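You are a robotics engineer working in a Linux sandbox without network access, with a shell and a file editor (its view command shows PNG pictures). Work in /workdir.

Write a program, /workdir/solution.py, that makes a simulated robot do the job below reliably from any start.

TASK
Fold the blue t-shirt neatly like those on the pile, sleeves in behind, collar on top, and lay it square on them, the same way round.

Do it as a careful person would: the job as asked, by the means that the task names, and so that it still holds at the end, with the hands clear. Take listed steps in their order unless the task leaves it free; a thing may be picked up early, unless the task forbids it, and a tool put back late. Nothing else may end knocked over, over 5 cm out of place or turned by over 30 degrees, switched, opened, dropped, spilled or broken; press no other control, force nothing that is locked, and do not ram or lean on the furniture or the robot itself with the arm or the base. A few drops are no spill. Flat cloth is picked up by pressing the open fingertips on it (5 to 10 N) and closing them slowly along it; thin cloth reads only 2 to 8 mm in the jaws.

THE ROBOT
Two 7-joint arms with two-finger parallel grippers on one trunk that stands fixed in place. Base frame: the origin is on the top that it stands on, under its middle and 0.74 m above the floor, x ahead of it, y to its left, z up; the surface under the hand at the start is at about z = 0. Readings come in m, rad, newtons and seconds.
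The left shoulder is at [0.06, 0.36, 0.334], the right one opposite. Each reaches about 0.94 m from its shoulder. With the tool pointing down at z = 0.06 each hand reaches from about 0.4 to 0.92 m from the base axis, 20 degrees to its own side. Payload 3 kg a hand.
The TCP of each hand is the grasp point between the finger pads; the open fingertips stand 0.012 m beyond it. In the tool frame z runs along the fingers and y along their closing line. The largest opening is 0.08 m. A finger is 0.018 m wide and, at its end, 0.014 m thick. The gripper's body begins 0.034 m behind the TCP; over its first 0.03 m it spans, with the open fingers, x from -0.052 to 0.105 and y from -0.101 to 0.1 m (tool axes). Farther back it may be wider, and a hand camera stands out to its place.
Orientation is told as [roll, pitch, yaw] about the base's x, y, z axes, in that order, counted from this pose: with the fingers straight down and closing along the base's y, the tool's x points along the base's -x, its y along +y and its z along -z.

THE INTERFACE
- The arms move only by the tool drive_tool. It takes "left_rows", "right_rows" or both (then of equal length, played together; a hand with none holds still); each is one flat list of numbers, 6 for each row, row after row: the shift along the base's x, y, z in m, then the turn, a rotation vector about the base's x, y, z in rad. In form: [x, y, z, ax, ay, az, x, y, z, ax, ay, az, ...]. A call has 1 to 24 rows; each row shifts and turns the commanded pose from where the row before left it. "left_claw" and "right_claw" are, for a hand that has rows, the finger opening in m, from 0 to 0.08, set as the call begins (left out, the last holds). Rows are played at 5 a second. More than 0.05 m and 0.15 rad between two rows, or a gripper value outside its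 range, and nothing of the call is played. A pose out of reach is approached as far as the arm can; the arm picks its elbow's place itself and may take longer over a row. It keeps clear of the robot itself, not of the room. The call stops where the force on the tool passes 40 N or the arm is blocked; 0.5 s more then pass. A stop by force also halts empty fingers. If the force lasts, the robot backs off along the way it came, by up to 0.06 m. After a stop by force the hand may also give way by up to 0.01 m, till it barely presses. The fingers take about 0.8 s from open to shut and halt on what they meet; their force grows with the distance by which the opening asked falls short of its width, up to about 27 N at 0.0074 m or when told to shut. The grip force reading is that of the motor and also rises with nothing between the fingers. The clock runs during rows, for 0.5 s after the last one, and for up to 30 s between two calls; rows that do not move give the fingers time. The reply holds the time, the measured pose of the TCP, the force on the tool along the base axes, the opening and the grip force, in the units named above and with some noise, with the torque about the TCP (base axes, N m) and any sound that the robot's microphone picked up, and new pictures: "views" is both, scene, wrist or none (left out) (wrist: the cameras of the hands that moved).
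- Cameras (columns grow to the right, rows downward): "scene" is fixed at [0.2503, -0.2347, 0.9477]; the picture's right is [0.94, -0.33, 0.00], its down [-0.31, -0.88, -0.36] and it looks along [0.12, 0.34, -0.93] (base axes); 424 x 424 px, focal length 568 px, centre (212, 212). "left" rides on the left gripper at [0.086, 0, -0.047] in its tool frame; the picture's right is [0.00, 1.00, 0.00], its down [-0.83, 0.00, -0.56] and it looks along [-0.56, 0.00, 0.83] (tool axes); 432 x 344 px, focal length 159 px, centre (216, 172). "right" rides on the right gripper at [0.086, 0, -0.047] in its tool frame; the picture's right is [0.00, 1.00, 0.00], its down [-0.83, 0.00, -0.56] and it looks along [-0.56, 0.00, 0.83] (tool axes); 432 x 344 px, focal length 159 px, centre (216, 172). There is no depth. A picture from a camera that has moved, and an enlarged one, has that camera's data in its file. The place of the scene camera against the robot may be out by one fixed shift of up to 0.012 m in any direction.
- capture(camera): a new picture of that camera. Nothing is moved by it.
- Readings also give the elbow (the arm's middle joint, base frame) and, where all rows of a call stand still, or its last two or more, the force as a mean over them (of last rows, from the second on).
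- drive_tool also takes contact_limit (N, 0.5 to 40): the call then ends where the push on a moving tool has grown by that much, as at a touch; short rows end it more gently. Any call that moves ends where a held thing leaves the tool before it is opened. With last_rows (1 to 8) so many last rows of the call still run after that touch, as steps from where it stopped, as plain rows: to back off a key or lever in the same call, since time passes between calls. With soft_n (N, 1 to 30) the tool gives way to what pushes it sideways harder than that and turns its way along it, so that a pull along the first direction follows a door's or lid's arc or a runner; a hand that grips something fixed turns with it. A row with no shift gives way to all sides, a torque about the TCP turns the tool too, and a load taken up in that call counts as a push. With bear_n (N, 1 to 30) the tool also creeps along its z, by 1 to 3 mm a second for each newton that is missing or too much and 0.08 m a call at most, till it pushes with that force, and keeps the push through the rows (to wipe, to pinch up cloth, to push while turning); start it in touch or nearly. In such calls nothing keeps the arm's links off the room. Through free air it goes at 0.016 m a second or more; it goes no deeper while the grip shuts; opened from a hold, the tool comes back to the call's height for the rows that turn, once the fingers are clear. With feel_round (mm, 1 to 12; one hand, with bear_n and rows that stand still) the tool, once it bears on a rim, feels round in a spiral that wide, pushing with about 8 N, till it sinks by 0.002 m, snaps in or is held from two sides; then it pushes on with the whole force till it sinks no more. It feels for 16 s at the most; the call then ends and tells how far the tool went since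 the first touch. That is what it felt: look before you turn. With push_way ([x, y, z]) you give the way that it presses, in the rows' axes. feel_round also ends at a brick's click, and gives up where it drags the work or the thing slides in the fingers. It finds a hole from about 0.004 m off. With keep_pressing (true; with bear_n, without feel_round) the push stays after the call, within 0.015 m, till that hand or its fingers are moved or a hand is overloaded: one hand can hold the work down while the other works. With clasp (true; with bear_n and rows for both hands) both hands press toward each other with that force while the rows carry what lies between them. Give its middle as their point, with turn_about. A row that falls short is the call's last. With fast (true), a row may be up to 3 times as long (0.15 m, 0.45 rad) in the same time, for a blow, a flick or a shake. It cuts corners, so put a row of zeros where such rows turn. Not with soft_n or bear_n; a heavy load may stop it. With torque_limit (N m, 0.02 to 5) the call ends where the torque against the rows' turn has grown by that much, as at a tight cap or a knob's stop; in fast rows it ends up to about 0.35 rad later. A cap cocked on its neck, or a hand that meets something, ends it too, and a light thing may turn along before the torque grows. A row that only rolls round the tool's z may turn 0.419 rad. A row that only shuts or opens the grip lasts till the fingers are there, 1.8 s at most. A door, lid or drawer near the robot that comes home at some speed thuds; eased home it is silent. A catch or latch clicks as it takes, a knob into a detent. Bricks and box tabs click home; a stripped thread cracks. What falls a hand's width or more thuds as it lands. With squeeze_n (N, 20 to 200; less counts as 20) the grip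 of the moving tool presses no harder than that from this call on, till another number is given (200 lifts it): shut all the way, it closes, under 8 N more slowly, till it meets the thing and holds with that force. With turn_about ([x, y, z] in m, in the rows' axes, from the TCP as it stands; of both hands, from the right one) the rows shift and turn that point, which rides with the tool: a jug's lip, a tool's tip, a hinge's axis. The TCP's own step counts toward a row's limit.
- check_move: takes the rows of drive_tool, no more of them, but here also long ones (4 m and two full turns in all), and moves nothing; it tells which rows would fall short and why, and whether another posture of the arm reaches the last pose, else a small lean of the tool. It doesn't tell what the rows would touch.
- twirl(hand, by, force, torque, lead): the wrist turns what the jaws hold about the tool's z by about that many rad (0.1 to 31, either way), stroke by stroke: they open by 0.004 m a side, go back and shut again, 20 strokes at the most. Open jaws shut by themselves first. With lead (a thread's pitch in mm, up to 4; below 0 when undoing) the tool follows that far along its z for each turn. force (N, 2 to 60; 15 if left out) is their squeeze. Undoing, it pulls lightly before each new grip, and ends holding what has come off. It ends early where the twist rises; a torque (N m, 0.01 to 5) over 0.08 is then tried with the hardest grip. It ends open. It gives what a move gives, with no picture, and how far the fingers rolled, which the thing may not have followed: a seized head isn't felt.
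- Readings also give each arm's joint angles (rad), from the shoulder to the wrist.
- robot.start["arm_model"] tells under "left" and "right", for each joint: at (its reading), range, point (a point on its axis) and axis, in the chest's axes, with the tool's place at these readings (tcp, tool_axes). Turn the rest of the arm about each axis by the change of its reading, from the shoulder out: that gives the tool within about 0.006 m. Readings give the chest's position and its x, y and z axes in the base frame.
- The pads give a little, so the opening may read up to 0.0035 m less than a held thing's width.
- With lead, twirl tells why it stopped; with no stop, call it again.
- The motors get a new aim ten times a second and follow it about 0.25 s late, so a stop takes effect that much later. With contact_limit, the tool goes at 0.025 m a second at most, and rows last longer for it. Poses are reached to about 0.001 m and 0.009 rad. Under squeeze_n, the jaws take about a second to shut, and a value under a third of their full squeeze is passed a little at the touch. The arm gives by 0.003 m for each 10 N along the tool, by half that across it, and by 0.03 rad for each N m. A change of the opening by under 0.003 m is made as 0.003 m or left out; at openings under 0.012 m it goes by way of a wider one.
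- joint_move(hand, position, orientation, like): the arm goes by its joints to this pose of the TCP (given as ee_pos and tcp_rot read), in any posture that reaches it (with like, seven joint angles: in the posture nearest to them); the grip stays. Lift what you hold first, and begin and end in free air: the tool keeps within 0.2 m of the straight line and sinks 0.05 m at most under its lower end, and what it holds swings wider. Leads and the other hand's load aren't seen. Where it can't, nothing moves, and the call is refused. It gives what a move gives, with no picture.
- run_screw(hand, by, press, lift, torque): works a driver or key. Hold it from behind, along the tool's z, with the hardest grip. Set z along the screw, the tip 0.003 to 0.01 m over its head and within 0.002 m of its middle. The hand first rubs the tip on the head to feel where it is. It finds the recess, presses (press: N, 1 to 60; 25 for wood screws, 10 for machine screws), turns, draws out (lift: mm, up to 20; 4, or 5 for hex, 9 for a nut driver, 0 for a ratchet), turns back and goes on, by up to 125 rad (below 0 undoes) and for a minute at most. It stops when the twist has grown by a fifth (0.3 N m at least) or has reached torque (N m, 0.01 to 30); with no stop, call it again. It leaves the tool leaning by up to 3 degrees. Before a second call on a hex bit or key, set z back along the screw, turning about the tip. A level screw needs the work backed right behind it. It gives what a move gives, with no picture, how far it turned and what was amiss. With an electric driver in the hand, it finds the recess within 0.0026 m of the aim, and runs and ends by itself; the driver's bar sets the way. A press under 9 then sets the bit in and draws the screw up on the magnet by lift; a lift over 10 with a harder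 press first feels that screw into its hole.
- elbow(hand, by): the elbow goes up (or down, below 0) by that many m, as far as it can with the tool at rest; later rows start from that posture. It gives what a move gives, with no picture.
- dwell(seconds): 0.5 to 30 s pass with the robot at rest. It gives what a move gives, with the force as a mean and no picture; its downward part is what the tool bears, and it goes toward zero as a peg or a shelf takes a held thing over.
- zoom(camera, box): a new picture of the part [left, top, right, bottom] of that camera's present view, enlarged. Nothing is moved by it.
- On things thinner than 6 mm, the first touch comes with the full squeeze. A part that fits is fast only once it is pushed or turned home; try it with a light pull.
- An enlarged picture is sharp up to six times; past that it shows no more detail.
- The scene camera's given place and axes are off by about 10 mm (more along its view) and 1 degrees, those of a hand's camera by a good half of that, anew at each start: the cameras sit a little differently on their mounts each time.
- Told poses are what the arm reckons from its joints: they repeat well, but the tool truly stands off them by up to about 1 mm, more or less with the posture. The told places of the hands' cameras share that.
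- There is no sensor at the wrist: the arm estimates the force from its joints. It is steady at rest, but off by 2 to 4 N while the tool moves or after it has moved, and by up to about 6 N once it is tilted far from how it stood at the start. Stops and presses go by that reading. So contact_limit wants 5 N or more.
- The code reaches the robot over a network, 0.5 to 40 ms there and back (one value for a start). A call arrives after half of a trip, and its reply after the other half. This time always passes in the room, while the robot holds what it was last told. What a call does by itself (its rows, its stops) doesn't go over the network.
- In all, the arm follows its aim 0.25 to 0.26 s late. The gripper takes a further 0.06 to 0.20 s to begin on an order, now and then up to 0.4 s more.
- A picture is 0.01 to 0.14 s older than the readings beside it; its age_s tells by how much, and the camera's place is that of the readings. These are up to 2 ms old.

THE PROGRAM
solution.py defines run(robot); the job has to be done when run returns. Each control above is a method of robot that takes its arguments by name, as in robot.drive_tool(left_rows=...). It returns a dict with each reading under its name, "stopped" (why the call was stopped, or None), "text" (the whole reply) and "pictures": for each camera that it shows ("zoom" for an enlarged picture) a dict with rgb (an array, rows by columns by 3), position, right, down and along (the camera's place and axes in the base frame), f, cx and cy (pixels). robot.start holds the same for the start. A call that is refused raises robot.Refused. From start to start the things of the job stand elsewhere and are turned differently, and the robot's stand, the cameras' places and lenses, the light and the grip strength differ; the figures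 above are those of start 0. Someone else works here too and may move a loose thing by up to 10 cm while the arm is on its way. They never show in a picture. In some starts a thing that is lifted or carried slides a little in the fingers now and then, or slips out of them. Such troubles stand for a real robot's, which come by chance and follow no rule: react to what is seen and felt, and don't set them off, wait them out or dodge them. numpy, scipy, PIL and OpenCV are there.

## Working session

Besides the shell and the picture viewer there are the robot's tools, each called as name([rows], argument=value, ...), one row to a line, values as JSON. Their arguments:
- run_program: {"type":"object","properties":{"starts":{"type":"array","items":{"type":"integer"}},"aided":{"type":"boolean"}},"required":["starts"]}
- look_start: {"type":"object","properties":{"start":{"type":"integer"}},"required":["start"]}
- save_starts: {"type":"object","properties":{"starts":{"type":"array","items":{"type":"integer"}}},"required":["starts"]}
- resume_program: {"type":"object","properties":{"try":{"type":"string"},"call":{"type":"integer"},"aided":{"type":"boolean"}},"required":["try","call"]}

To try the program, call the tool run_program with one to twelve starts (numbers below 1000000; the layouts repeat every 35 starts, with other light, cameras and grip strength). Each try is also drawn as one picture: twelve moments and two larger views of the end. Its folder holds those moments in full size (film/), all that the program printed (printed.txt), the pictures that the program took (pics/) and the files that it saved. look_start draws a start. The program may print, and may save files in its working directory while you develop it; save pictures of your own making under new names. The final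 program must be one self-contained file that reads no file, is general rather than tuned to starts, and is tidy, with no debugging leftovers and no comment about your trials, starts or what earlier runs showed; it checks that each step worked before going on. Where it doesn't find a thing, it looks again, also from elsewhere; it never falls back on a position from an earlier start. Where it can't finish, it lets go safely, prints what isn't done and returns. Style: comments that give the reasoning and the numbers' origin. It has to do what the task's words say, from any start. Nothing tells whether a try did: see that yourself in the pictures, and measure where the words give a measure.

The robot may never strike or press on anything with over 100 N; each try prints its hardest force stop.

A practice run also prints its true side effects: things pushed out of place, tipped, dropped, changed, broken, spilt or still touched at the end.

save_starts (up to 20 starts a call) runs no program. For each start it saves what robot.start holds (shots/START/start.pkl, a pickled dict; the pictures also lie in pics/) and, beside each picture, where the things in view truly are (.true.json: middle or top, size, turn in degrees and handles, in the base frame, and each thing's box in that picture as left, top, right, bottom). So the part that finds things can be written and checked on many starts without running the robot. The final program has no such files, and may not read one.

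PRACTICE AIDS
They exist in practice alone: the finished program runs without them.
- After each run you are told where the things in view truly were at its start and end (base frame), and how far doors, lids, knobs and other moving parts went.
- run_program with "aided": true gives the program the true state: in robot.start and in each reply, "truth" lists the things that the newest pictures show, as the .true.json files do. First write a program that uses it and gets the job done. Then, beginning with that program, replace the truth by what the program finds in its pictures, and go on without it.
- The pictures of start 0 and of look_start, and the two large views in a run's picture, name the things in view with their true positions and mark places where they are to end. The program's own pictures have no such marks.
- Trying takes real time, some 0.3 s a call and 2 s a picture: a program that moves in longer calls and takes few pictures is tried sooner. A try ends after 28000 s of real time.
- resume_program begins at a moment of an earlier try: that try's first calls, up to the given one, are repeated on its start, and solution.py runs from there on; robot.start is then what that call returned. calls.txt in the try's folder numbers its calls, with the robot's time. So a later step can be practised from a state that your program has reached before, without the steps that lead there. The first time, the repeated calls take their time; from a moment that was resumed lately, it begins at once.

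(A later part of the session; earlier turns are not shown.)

View /tmp/a.png

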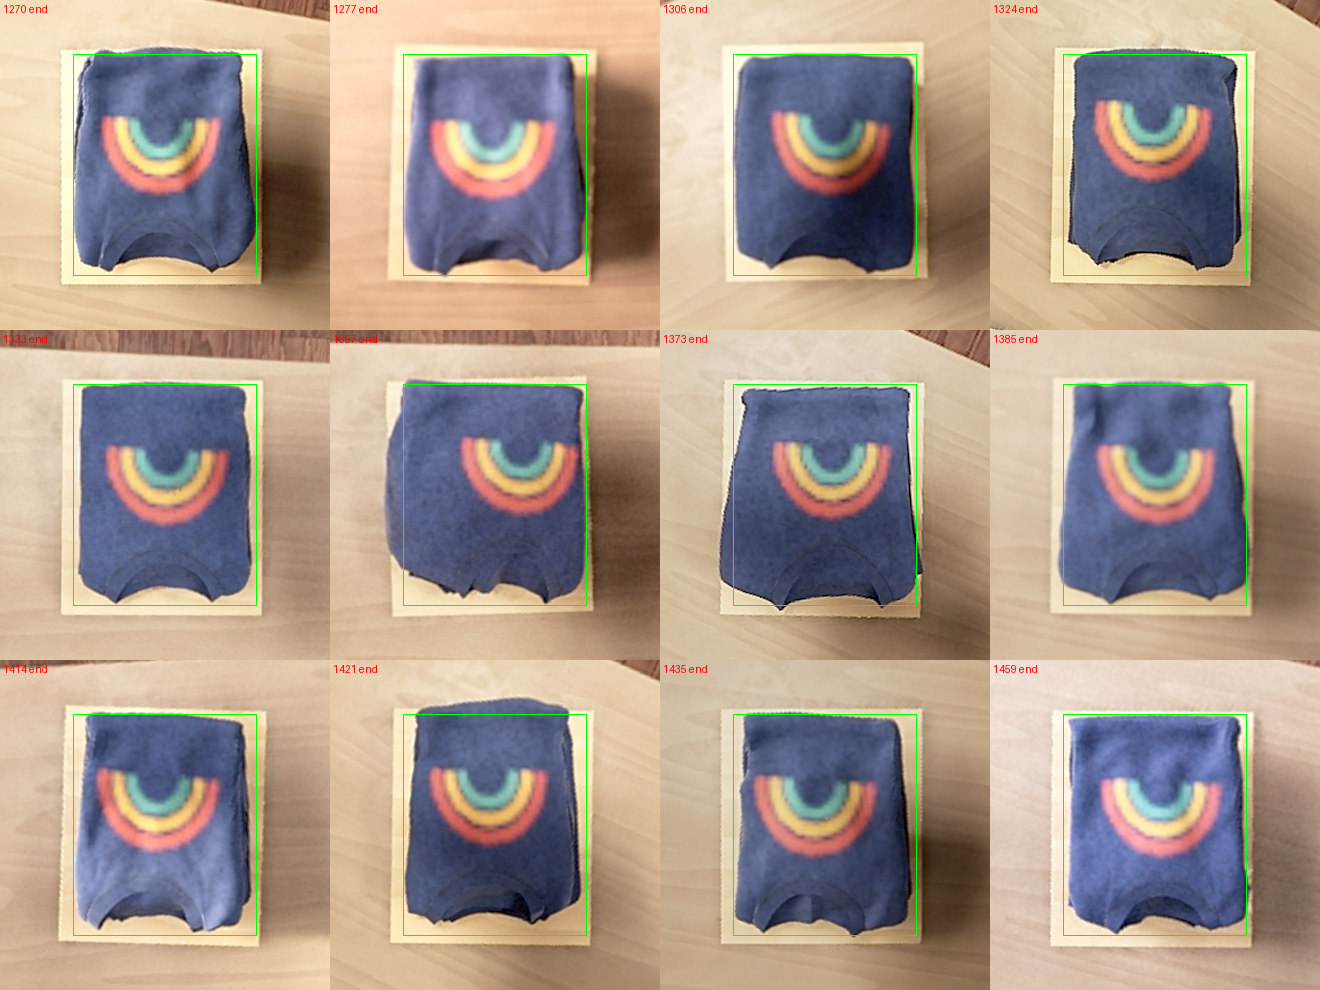

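```bash
cd /workdir; python3 t12.py 300 018:1357:s1 018:1357:flat 018:1357:flat2 018:1357:flat_ 018:1357:strip 018:1306:s1 018:1306:flat 018:1306:flat2 018:1306:flat2_ 018:1306:flat_ 018:1324:heap 018:1324:heap_ 018:1324:s1 018:1324:flat 018:1270:s1 2>&1 | tail -3; cat t12.py; awk '/STAGE lay_flat/,/STAGE stack/' runs/018_start1306/log.txt | grep -v joint_move | cut -c1-135 | head -42
```

```text
exec(open('v.py').read().split("if __name__")[0])
ims=[];lab=[]
for a in sys.argv[2:]:
    run,s,t=a.split(':'); im=tile(kept(run,s),t,int(sys.argv[1])); ims.append(np.pad(im,((0,int(sys.argv[1])-im.shape[0]),(0,0),(0,0)))[:int(sys.argv[1])]); lab.append(s+' '+t)
sheet(ims,'/tmp/a.png',4,1,lab)
STAGE lay_flat
hem (0.300, -0.118) at 34 deg 0.2967692706464064 flat (0.170, 0.040) at 15 deg
[  351  55.9]  | l [0.147 0.122 0.07 ] y-11 F[1.3 0.7 1.8] o33.8 | r [ 0.3   -0.103  0.07 ] y79 F[ 1.8  1.7 -1.9] o33.8 # [ 0.7 -0.   0
[  369  58.5]  | l [0.147 0.122 0.015] y-11 F[ 1.8 -0.2  3.2] o33.8 | r [ 0.301 -0.103  0.014] y79 F[-1.1  2.   3.6] o33.8 # [ 1.6  0.4
[  427  64.0]  | l [0.147 0.122 0.015] y-11 F[ 1.2 -0.8  2.2] o2.5 | r [ 0.301 -0.103  0.015] y79 F[0.7 1.5 2.6] o3.1 # [ 1.7  0.4 -0.6
[  468  67.0]  | l [0.213 0.167 0.199] y-11 F[-0.2 -1.2 -1. ] o2.2 | r [ 0.367 -0.059  0.199] y79 F[-0.4  1.8 -0.6] o3.1 # [ 0.4 -0.6  
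[  529  72.4]  | l [0.481 0.278 0.082] y-75 F[ 1.  -1.1 -0.5] o2.2 | r [ 0.559 -0.011  0.063] y105 F[-0.1  3.7  0.5] o3.1 # [ 0.4  0.3 
[  540  73.2]  | l [0.512 0.287 0.073] y-75 F[ 1.7 -2.3 -0.1] o2.2 | r [ 0.591 -0.002  0.035] y105 F[-3.   3.1  2.3] o3.1 # [ 0.4  0.5 
[  553  74.3]  | l [0.513 0.288 0.073] y-75 F[-0.6  1.7  0. ] o30.4 | r [ 0.59  -0.003  0.035] y105 F[0.5 2.2 0.7] o30.1 # [ 0.4  0.5 -
[  558  75.8]  | l [0.547 0.297 0.081] y-75 F[ 1.   1.1 -1.1] o30.4 | r [0.624 0.006 0.043] y105 F[-0.9  1.8 -0.5] o30.1 # [ 0.3  0.5 -
[  560  77.8]  | l [0.547 0.297 0.249] y-75 F[ 0.9 -2.3 -1.3] o30.4 | r [0.624 0.007 0.249] y105 F[1.2 0.5 0.1] o30.1 # [ 0.3  0.2 -0.3
[  565  81.4]  | l [0.547 0.297 0.249] y-75 F[ 0.3  0.  -1. ] o30.4 | r [ 0.401 -0.55   0.38 ] y17 F[ 1.3  0.8 -2.1] o30.1 # [ 0.3  0.2
[  566  82.7]  | l [0.547 0.297 0.249] y-75 F[ 0.5 -0.1 -1.1] o30.4 | r [ 0.4  -0.55  0.38] y17 F[ 0.9  2.  -1.3] o79.7 # [ 0.3  0.2 -0
[  569  85.2]  | l [0.413 0.048 0.447] y-42 F[ 1.1  0.2 -0.2] o30.4 | r [ 0.4  -0.55  0.38] y17 F[ 0.9  2.2 -0.9] o79.7 # [ 0.7 -0.1  0
[  570  86.4]  | l [0.412 0.048 0.448] y-41 F[0.1 0.1 0. ] o80.0 | r [ 0.4  -0.55  0.38] y17 F[ 1.   2.2 -1. ] o79.7 # [ 0.7 -0.1  0.  
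STAGE fold_sides
[  574  88.7]  | l [0.45 0.3  0.4 ] y-57 F[ 1.4 -1.3 -0.2] o80.0 | r [ 0.4  -0.55  0.38] y17 F[ 0.7  2.3 -1.5] o79.7 # [ 0.2 -0.5 -0.  
[  575  89.4]  | l [0.45 0.3  0.4 ] y-57 F[ 1.2 -1.5 -0.2] o80.0 | r [ 0.4  -0.55  0.38] y17 F[ 0.7  2.3 -1.6] o79.7 # [ 0.2 -0.5 -0.  
[  578  92.8]  | l [0.45 0.3  0.4 ] y-57 F[-0.3 -0.5 -0.6] o80.0 | r [ 0.229 -0.045  0.07 ] y19 F[1.  1.8 0.6] o39.7 # [ 0.2 -0.5 -0.  
[  588  94.5]  | l [0.45 0.3  0.4 ] y-57 F[-0.6 -0.4 -1.4] o80.0 | r [ 0.23  -0.045  0.015] y19 F[-0.9  1.2  2.3] o39.7 # [ 0.2 -0.5 -0
[  609  96.6]  | l [0.45 0.3  0.4 ] y-57 F[-0.5 -0.4 -1.5] o80.0 | r [ 0.23  -0.045  0.015] y19 F[-0.4  0.6  5.1] o4.3 # [ 0.2 -0.5 -0.
[  627  98.1]  | l [0.45 0.3  0.4 ] y-57 F[-0.5 -0.2 -1.5] o80.0 | r [ 0.21  -0.125  0.045] y29 F[-0.6  1.6 -0.7] o4.3 # [ 0.2 -0.5 -0.
[  652 100.3]  | l [0.541 0.003 0.35 ] y-36 F[ 0.1 -0.3  0.5] o80.0 | r [ 0.21  -0.125  0.045] y29 F[-0.7  1.7 -0.7] o4.3 # [ 0.6  0.3 
[  659 101.1]  | l [0.541 0.003 0.351] y-37 F[-0.5  1.9  0.7] o80.0 | r [ 0.21  -0.125  0.045] y29 F[-0.6  1.5 -0.6] o4.3 # [ 0.6  0.3 
span 0.357 0.351 folded 0
[  686 103.6]  | l [0.505 0.067 0.07 ] y-147 F[ 1.5 -1.4 -0.4] o49.9 | r [ 0.21  -0.125  0.045] y29 F[-1.3  1.6 -1.3] o4.3 # [ 0.5  0.4
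[  711 105.8]  | l [0.507 0.065 0.021] y-147 F[ 1.4 -1.3 16.8] o49.6 | r [ 0.21  -0.125  0.045] y29 F[-1.2  1.8 -1.3] o4.3 # [ 0.5  0.6
[  738 108.1]  | l [0.506 0.066 0.017] y-147 F[ 1.6 -2.6  7.3] o2.5 | r [ 0.21  -0.125  0.045] y29 F[-1.1  1.7 -1.2] o4.3 # [ 0.5  0.6 
TROUBLE only one layer of the hem is caught
[  762 110.4]  | l [0.506 0.065 0.017] y-147 F[-0.7  0.3  0.6] o49.9 | r [ 0.21  -0.125  0.045] y29 F[-1.2  1.7 -1.2] o4.3 # [ 0.5  0.6
[  782 112.3]  | l [0.504 0.067 0.296] y-147 F[ 1.7 -1.  -1.6] o49.9 | r [ 0.21  -0.125  0.045] y29 F[-1.2  1.7 -1.4] o4.3 # [ 0.4 -0. 
[  815 115.8]  | l [0.541 0.002 0.35 ] y-36 F[1.1 0.  0.4] o49.9 | r [ 0.21  -0.125  0.045] y29 F[-1.1  1.7 -1.3] o4.3 # [ 0.7  0.3 -0.
[  826 117.0]  | l [0.541 0.004 0.351] y-37 F[-0.1 -0.6  1. ] o80.0 | r [ 0.21  -0.125  0.045] y29 F[-1.1  1.7 -1.2] o4.3 # [ 0.7  0.3 
span 0.342 0.331 folded 0
[  852 119.7]  | l [0.493 0.047 0.07 ] y-149 F[0.4 0.7 0. ] o49.9 | r [ 0.21  -0.125  0.045] y29 F[-1.   1.4 -1.4] o4.3 # [ 0.6  0.4  0
[  870 121.4]  | l [0.493 0.046 0.015] y-148 F[-0.1 -1.   5.8] o49.9 | r [ 0.21  -0.125  0.045] y29 F[-1.1  1.3 -1.2] o4.3 # [ 0.6  0.6
[  895 123.7]  | l [0.494 0.047 0.015] y-149 F[-1.4 -0.5  6.1] o4.7 | r [ 0.21  -0.125  0.045] y29 F[-0.8  1.3 -1.1] o4.3 # [ 0.6  0.6 
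[  907 124.6]  | l [0.493 0.048 0.047] y-149 F[ 0.1 -0.5 -0.8] o4.7 | r [ 0.21  -0.125  0.045] y29 F[-0.9  1.4 -1.1] o4.3 # [ 0.6  0.5 
[  921 125.9]  | l [0.504 0.091 0.15 ] y-149 F[-0.9  0.1  0.5] o4.7 | r [ 0.217 -0.086  0.15 ] y29 F[ 0.1 -0.5 -0.1] o4.3 # [ 0.5  0.2 
[  942 127.9]  | l [0.507 0.032 0.381] y-130 F[ 0.3 -0.1 -0.8] o4.7 | r [ 0.289 -0.226  0.38 ] y50 F[ 1.1  1.3 -1.8] o4.3 # [ 0.5 -0.  
[  951 128.7]  | l [0.511 0.037 0.38 ] y-130 F[-1.4 -2.7 -1.1] o4.7 | r [ 0.285 -0.231  0.38 ] y50 F[ 2.4  3.  -1.5] o4.3 # [ 0.5 -0.  
strip at (0.320, -0.070) at 50 deg half 0.175
```

View /tmp/a.png

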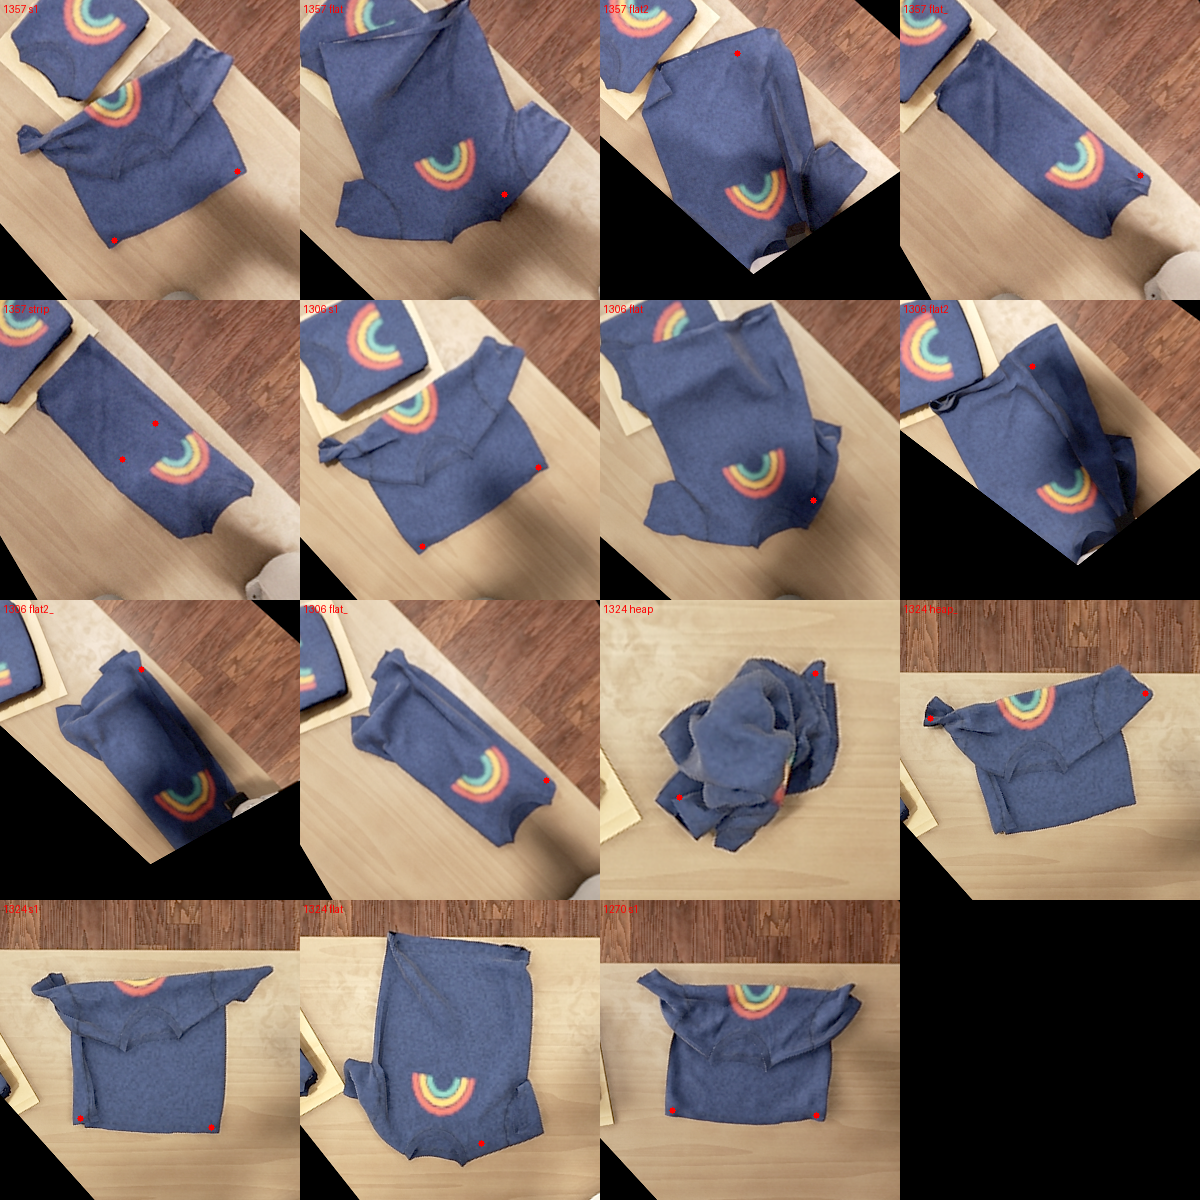

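```bash
cd /workdir; wc -l src/*.py; cat build.sh; cat sub.py
```

```text
   86 src/a_head.py
  186 src/b_arms.py
   59 src/base.py
  307 src/c_vision.py
  108 src/d_plan.py
  375 src/e_job.py
   30 src/exp1.py
   43 src/exp2.py
   68 src/exp3.py
   18 src/exp4.py
   41 src/h1.py
    4 src/x10.py
    4 src/x11.py
   29 src/x5.py
   19 src/x6.py
   26 src/x7.py
    7 src/x8.py
    4 src/x9.py
   34 src/z_dev.py
 1448 total
#!/bin/bash
# usage: build.sh dev-tail.py
cd /workdir/src; cat a_head.py b_arms.py c_vision.py d_plan.py e_job.py z_dev.py $1 > ../solution.py; cd /tmp; python3 -c "exec(open('/workdir/solution.py').read())"
def sub(f,a,b,n=1):
    s=open(f).read(); assert s.count(a)>=1,(f,a); open(f,'w').write(s.replace(a,b) if n==0 else s.replace(a,b,n))
def between(f,a,b,new):
    s=open(f).read(); i=s.index(a); j=s.index(b,i); open(f,'w').write(s[:i]+new+s[j:])
A='src/a_head.py'; B='src/b_arms.py'; C='src/c_vision.py'; D='src/d_plan.py'; E='src/e_job.py'; Z='src/z_dev.py'
```

```bash
cd /workdir; cat src/a_head.py src/b_arms.py
```

```text
"""Fold a crumpled t-shirt and lay it on the pile of folded ones."""
from collections import Counter
from contextlib import suppress

import cv2
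import numpy as np
from scipy import ndimage
from scipy.optimize import least_squares
from scipy.spatial.transform import Rotation

HANDS = ("left", "right")
SIDE = {"left": 1.0, "right": -1.0}
OTHER = {"left": "right", "right": "left"}
UP = np.array([0.0, 0.0, 1.0])
QUARTER = np.pi / 2

# The robot, from its description.
SHOULDER = {"left": np.array([0.06, 0.36]), "right": np.array([0.06, -0.36])}
MAST = np.array([0.01, 0.0])          # foot of the camera mast between the arms
CAMERA_AT = np.array([0.086, 0.0, -0.047])
CAMERA_AXES = np.array([[0.0, 1.0, 0.0], [-0.827, 0.0, -0.562], [-0.562, 0.0, 0.827]]).T
TOOL_DOWN = np.diag([-1.0, 1.0, -1.0])   # the tool's axes at roll = pitch = yaw = 0

# The garment, measured in pictures of it lying flat (m). "Along" counts from the hem.
LENGTH = 0.435
HALF_WIDTH = 0.157
PILE_SIZE = np.array([0.229, 0.189])  # a folded shirt, along and across
PILE_TOP = 0.048
FOLD = 0.086                          # the side folds, from the middle line
HALF_COLLAR = 0.0535                  # the collar's two points, from the middle line


class Trouble(Exception):
    """A step did not come out as meant."""


class Stopped(Trouble):
    """The robot ended a move by itself."""


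def unit(v):
    return v / np.linalg.norm(v)


def heading(angle):
    return np.array([np.cos(angle), np.sin(angle)])


def bearing(v):
    return np.arctan2(v[1], v[0])


def left_of(v):
    return np.array([-v[1], v[0]])


def distance(xy, place):
    return np.linalg.norm(xy - place, axis=-1)


def wrap(angle):
    return (angle + np.pi) % (2 * np.pi) - np.pi


def at(xy, z):
    return np.array([xy[0], xy[1], z])


class Frame:
    """A place and a direction on the table; frame(a, b) lies a along it and b to its left."""

    def __init__(self, origin, angle):
        self.origin, self.angle = np.asarray(origin, float), float(angle)
        self.along = heading(angle)
        self.across = left_of(self.along)

    def __call__(self, a, b=0.0):
        return self.origin + np.multiply.outer(a, self.along) + np.multiply.outer(b, self.across)

    def local(self, xy):
        return (np.asarray(xy)[..., :2] - self.origin) @ np.stack([self.along, self.across], 1)

    def __repr__(self):
        return f"({self.origin[0]:.3f}, {self.origin[1]:.3f}) at {np.degrees(self.angle):.0f} deg"


# ---------------------------------------------------------------- arms

def leaned(hand, position, tilt, margin):
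    """The tilt (a level rotation vector) with as much lean added as keeps the place in reach.

    The wrist is 0.21 m from the TCP and works from 0.21 to 0.69 m off its shoulder. So it gives way
    outward close to a shoulder or to the mast, and stays behind at full stretch. At the table's
    height the tool stays as upright as it can, so that both fingers touch."""
    z = position[2]
    wrist = position[:2] - 0.2 * left_of(tilt)
    radius = distance(wrist, SHOULDER[hand])
    nearest = np.interp(z, [0.02, 0.045, 0.25, 0.35], [0.215, 0.32, 0.33, 0.31]) + margin
    farthest = 0.06 + np.sqrt(0.695 ** 2 - min(abs(z - 0.124), 0.6) ** 2) - margin
    lean = (max(nearest - radius, 0) - max(radius - farthest, 0)) * unit(wrist - SHOULDER[hand])
    for post, gap in ((MAST, np.interp(z, [0.03, 0.13], [0.12, 0.21])), (SHOULDER[OTHER[hand]], 0.24 + margin)):
        lean += max(gap - distance(wrist, post), 0) * unit(wrist - post)
    tilt = tilt + left_of(lean) / 0.205
    return tilt * 1.2 / max(np.linalg.norm(tilt), 1.2)


def lean_together(pair):
    """Where two hands are close, the lean that one needs is shared: toward the other one, which must give way,
    and forward or back, or the cloth between them would be twisted."""
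    line = unit(pair["left"][:2] - pair["right"][:2])
    share = np.interp(distance(pair["left"][:2], pair["right"][:2]), [0.25, 0.29], [1.0, 0.0])
    needs = {hand: leaned(hand, point[:3], point[4:], 0.0) - point[4:] for hand, point in pair.items()}
    forward = max((need @ line for need in needs.values()), key=abs)
    for hand, point in pair.items():
        outward = SIDE[hand] * wrist_toward(line)
        pushed = max(needs[OTHER[hand]] @ outward - max(needs[hand] @ outward, 0), 0)
        point[4:] += share * (pushed * outward + (forward - needs[hand] @ line) * line)


def level_jaws(hand, place, yaw, tilt):
    """The tilt for a pinch. What lean the reach asks for is made about the closing line, so that both fingers touch."""
    lean = leaned(hand, at(place, 0.014), tilt, 0.005) - tilt
    closing = left_of(heading(yaw))
    if abs(lean @ closing) > 0.3 * np.linalg.norm(lean):
        return tilt + closing * np.clip(lean @ lean / (lean @ closing), -0.45, 0.45)
    return tilt


def way(position, yaw=None, tilt=None):
    """A waypoint: the TCP's place, its yaw and its tilt; what is left out stays as it was."""
    return np.r_[position, np.nan if yaw is None else yaw, (np.nan, np.nan) if tilt is None else tilt]


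def wrist_toward(direction):
    """The tilt that brings the wrist this way (a level vector, as long as the angle)."""
    return left_of(direction)


def turned_by(yaw, tilt):
    return Rotation.from_rotvec(np.r_[tilt, 0.0]) * Rotation.from_rotvec(yaw * UP)


def orientation(hand, waypoint, margin=0.0):
    return turned_by(waypoint[3], leaned(hand, waypoint[:3], waypoint[4:], margin))


def underside(hand, waypoint):
    """Points of the fingertips and of the gripper body's lower face at a waypoint."""
    points = [[x, y, -0.034] for x in np.linspace(-0.052, 0.105, 6) for y in np.linspace(-0.1, 0.1, 7)] + [[0.0, 0.0, 0.016]]
    return waypoint[:3] + orientation(hand, waypoint).apply(np.array(points) @ TOOL_DOWN)


def wrist_yaw(hand, xy, yaw):
    """The same yaw, give or take whole turns, nearest to the middle of the last joint's range."""
    middle = bearing(xy - SHOULDER[hand]) - SIDE[hand] * np.pi / 4
    return middle + wrap(yaw - middle)


def yaws_for(places):
    """Yaws that turn the hands' cameras away from each other; the jaws then close across the pair."""
    pair = bearing(places["left"] - places["right"])
    return {hand: wrist_yaw(hand, places[hand], pair + np.pi * (hand == "left")) for hand in HANDS}


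class Arms:
    """Moves through waypoints, and the readings after the last move."""

    def __init__(self, robot):
        self.robot = robot
        self.yaw = {hand: robot.start[hand + "_tcp_rot"][2] for hand in HANDS}
        self.tilt = {hand: np.zeros(2) for hand in HANDS}
        self.read(robot.start)

    def read(self, reply):
        self.position = {hand: np.array(reply[hand + "_ee_pos"]) for hand in HANDS}
        self.rotation = {hand: Rotation.from_euler("xyz", reply[hand + "_tcp_rot"]) for hand in HANDS}
        self.force = {hand: np.array(reply[hand + "_ft_force"]) for hand in HANDS}
        self.opening = {hand: reply[hand + "_opening"] for hand in HANDS}
        for hand in HANDS:
            _, _, z, w = self.rotation[hand].as_quat()
            self.yaw[hand] += wrap(2 * np.arctan2(z, w) - self.yaw[hand])

    def stations(self, paths, step):
        """The waypoints with as many between them as it takes rows; the hands pass theirs together."""
        found = {hand: [way(self.position[hand], self.yaw[hand], self.tilt[hand])] for hand in paths}
        for k in range(max(map(len, paths.values()))):
            last = {hand: found[hand][-1] for hand in paths}
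            goal = {hand: path[min(k, len(path) - 1)] for hand, path in paths.items()}
            goal = {hand: np.where(np.isnan(goal[hand]), last[hand], goal[hand]) for hand in paths}
            count = max(max(distance(goal[hand][:3], last[hand][:3]) / step,
                            distance(goal[hand][3:], last[hand][3:]) / min(6 * step, 0.33)) for hand in paths)
            for hand in paths:
                found[hand] += list(np.linspace(last[hand], goal[hand], max(int(np.ceil(count - 0.01)), 1) + 1)[1:])
        self.tilt.update({hand: found[hand][-1][4:].copy() for hand in paths})
        found = {hand: np.array(found[hand][1:]) for hand in paths}
        if len(paths) == 2:
            for pair in zip(found["left"], found["right"]):
                lean_together(dict(zip(HANDS, pair)))
        return found

    def rows(self, hand, stations, margin=0.0):
        """The rows from the hand's pose through these stations, within the limits of a fast row."""
        position, rotation = self.position[hand], self.rotation[hand]
        rows = []
        for station in stations:
            shift = station[:3] - position
            turn = (orientation(hand, station, margin) * rotation.inv()).as_rotvec()
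            shift *= 0.149 / max(np.linalg.norm(shift), 0.149)
            turn *= 0.44 / max(np.linalg.norm(turn), 0.44)
            rows.append(np.r_[shift, turn])
            position, rotation = position + shift, Rotation.from_rotvec(turn) * rotation
        return np.array(rows)

    def drive(self, rows, claw=None, **order):
        order.update({hand + "_rows": rows[hand].ravel().tolist() for hand in rows})
        if claw is not None:
            order.update({hand + "_claw": claw for hand in rows})
        if any((np.linalg.norm(part.reshape(-1, 2, 3), axis=2) > [0.0499, 0.149]).any() for part in rows.values()):
            order["fast"] = True
        reply = self.robot.drive_tool(**order)
        self.read(reply)
        log_move(self, reply)  # dev
        if reply["stopped"]:
            raise Stopped(reply["stopped"])

    def go(self, paths, step=0.045, claw=None, within=0.008, **order):
        """Moves the hands through their waypoints, by `step` metres a row at the most.

        A call ends at a row that falls short. The move then goes on from there with more lean."""
        ahead = self.stations(paths, step)
        margin = 0.0
        while len(next(iter(ahead.values()))):
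            self.drive({hand: self.rows(hand, ahead[hand][:24], margin) for hand in paths}, claw, **order)
            off = np.max([distance(ahead[hand][:24, :3], self.position[hand]) for hand in paths], 0)
            done = len(off)
            if off[-1] > within:
                done, margin = off.argmin(), margin + 0.025
                if margin > 0.06:
                    raise Trouble(f"a hand fell short by {off[-1]:.3f} m")
            ahead = {hand: ahead[hand][done:] for hand in paths}

    def travel(self, hand, waypoint):
        """Takes an empty hand through free air, opens it and leaves the arm in its plain posture, elbow up.

        Rows alone would let the first and third joints wind up against each other till one is at its end."""
        out = bearing(waypoint[:2] - SHOULDER[hand])
        plain = [-SIDE[hand] * out, -0.2, 0.0, 2.1, 0.0, 1.5, SIDE[hand] * (waypoint[3] - out)]
        with suppress(self.robot.Refused):
            reply = self.robot.joint_move(hand=hand, position=waypoint[:3].tolist(), like=[float(j) for j in plain],
                                          orientation=orientation(hand, waypoint).as_euler("xyz").tolist())
            self.yaw[hand], self.tilt[hand] = waypoint[3], waypoint[4:]
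            self.read(reply)
            log("joint_move", hand); log_move(self, reply)  # dev
        self.go({hand: [waypoint]}, step=0.08, claw=0.08, within=0.1)

    def reaches(self, hand, waypoint):
        turn = (orientation(hand, waypoint) * self.rotation[hand].inv()).as_rotvec()
        row = np.r_[waypoint[:3] - self.position[hand], turn]
        return "stretched" not in self.robot.check_move(**{hand + "_rows": row.tolist()})["text"]

    def set_jaws(self, opening, hands=HANDS):
        self.drive({hand: np.zeros((1, 6)) for hand in hands}, opening)

    def holds(self, hand):
        """Empty jaws read 0; a single layer of this cloth reads about a millimetre."""
        return 0.0006 < self.opening[hand] < 0.015

    def span(self):
        """The level line from the right hand to the left one."""
        return (self.position["left"] - self.position["right"])[:2]
```

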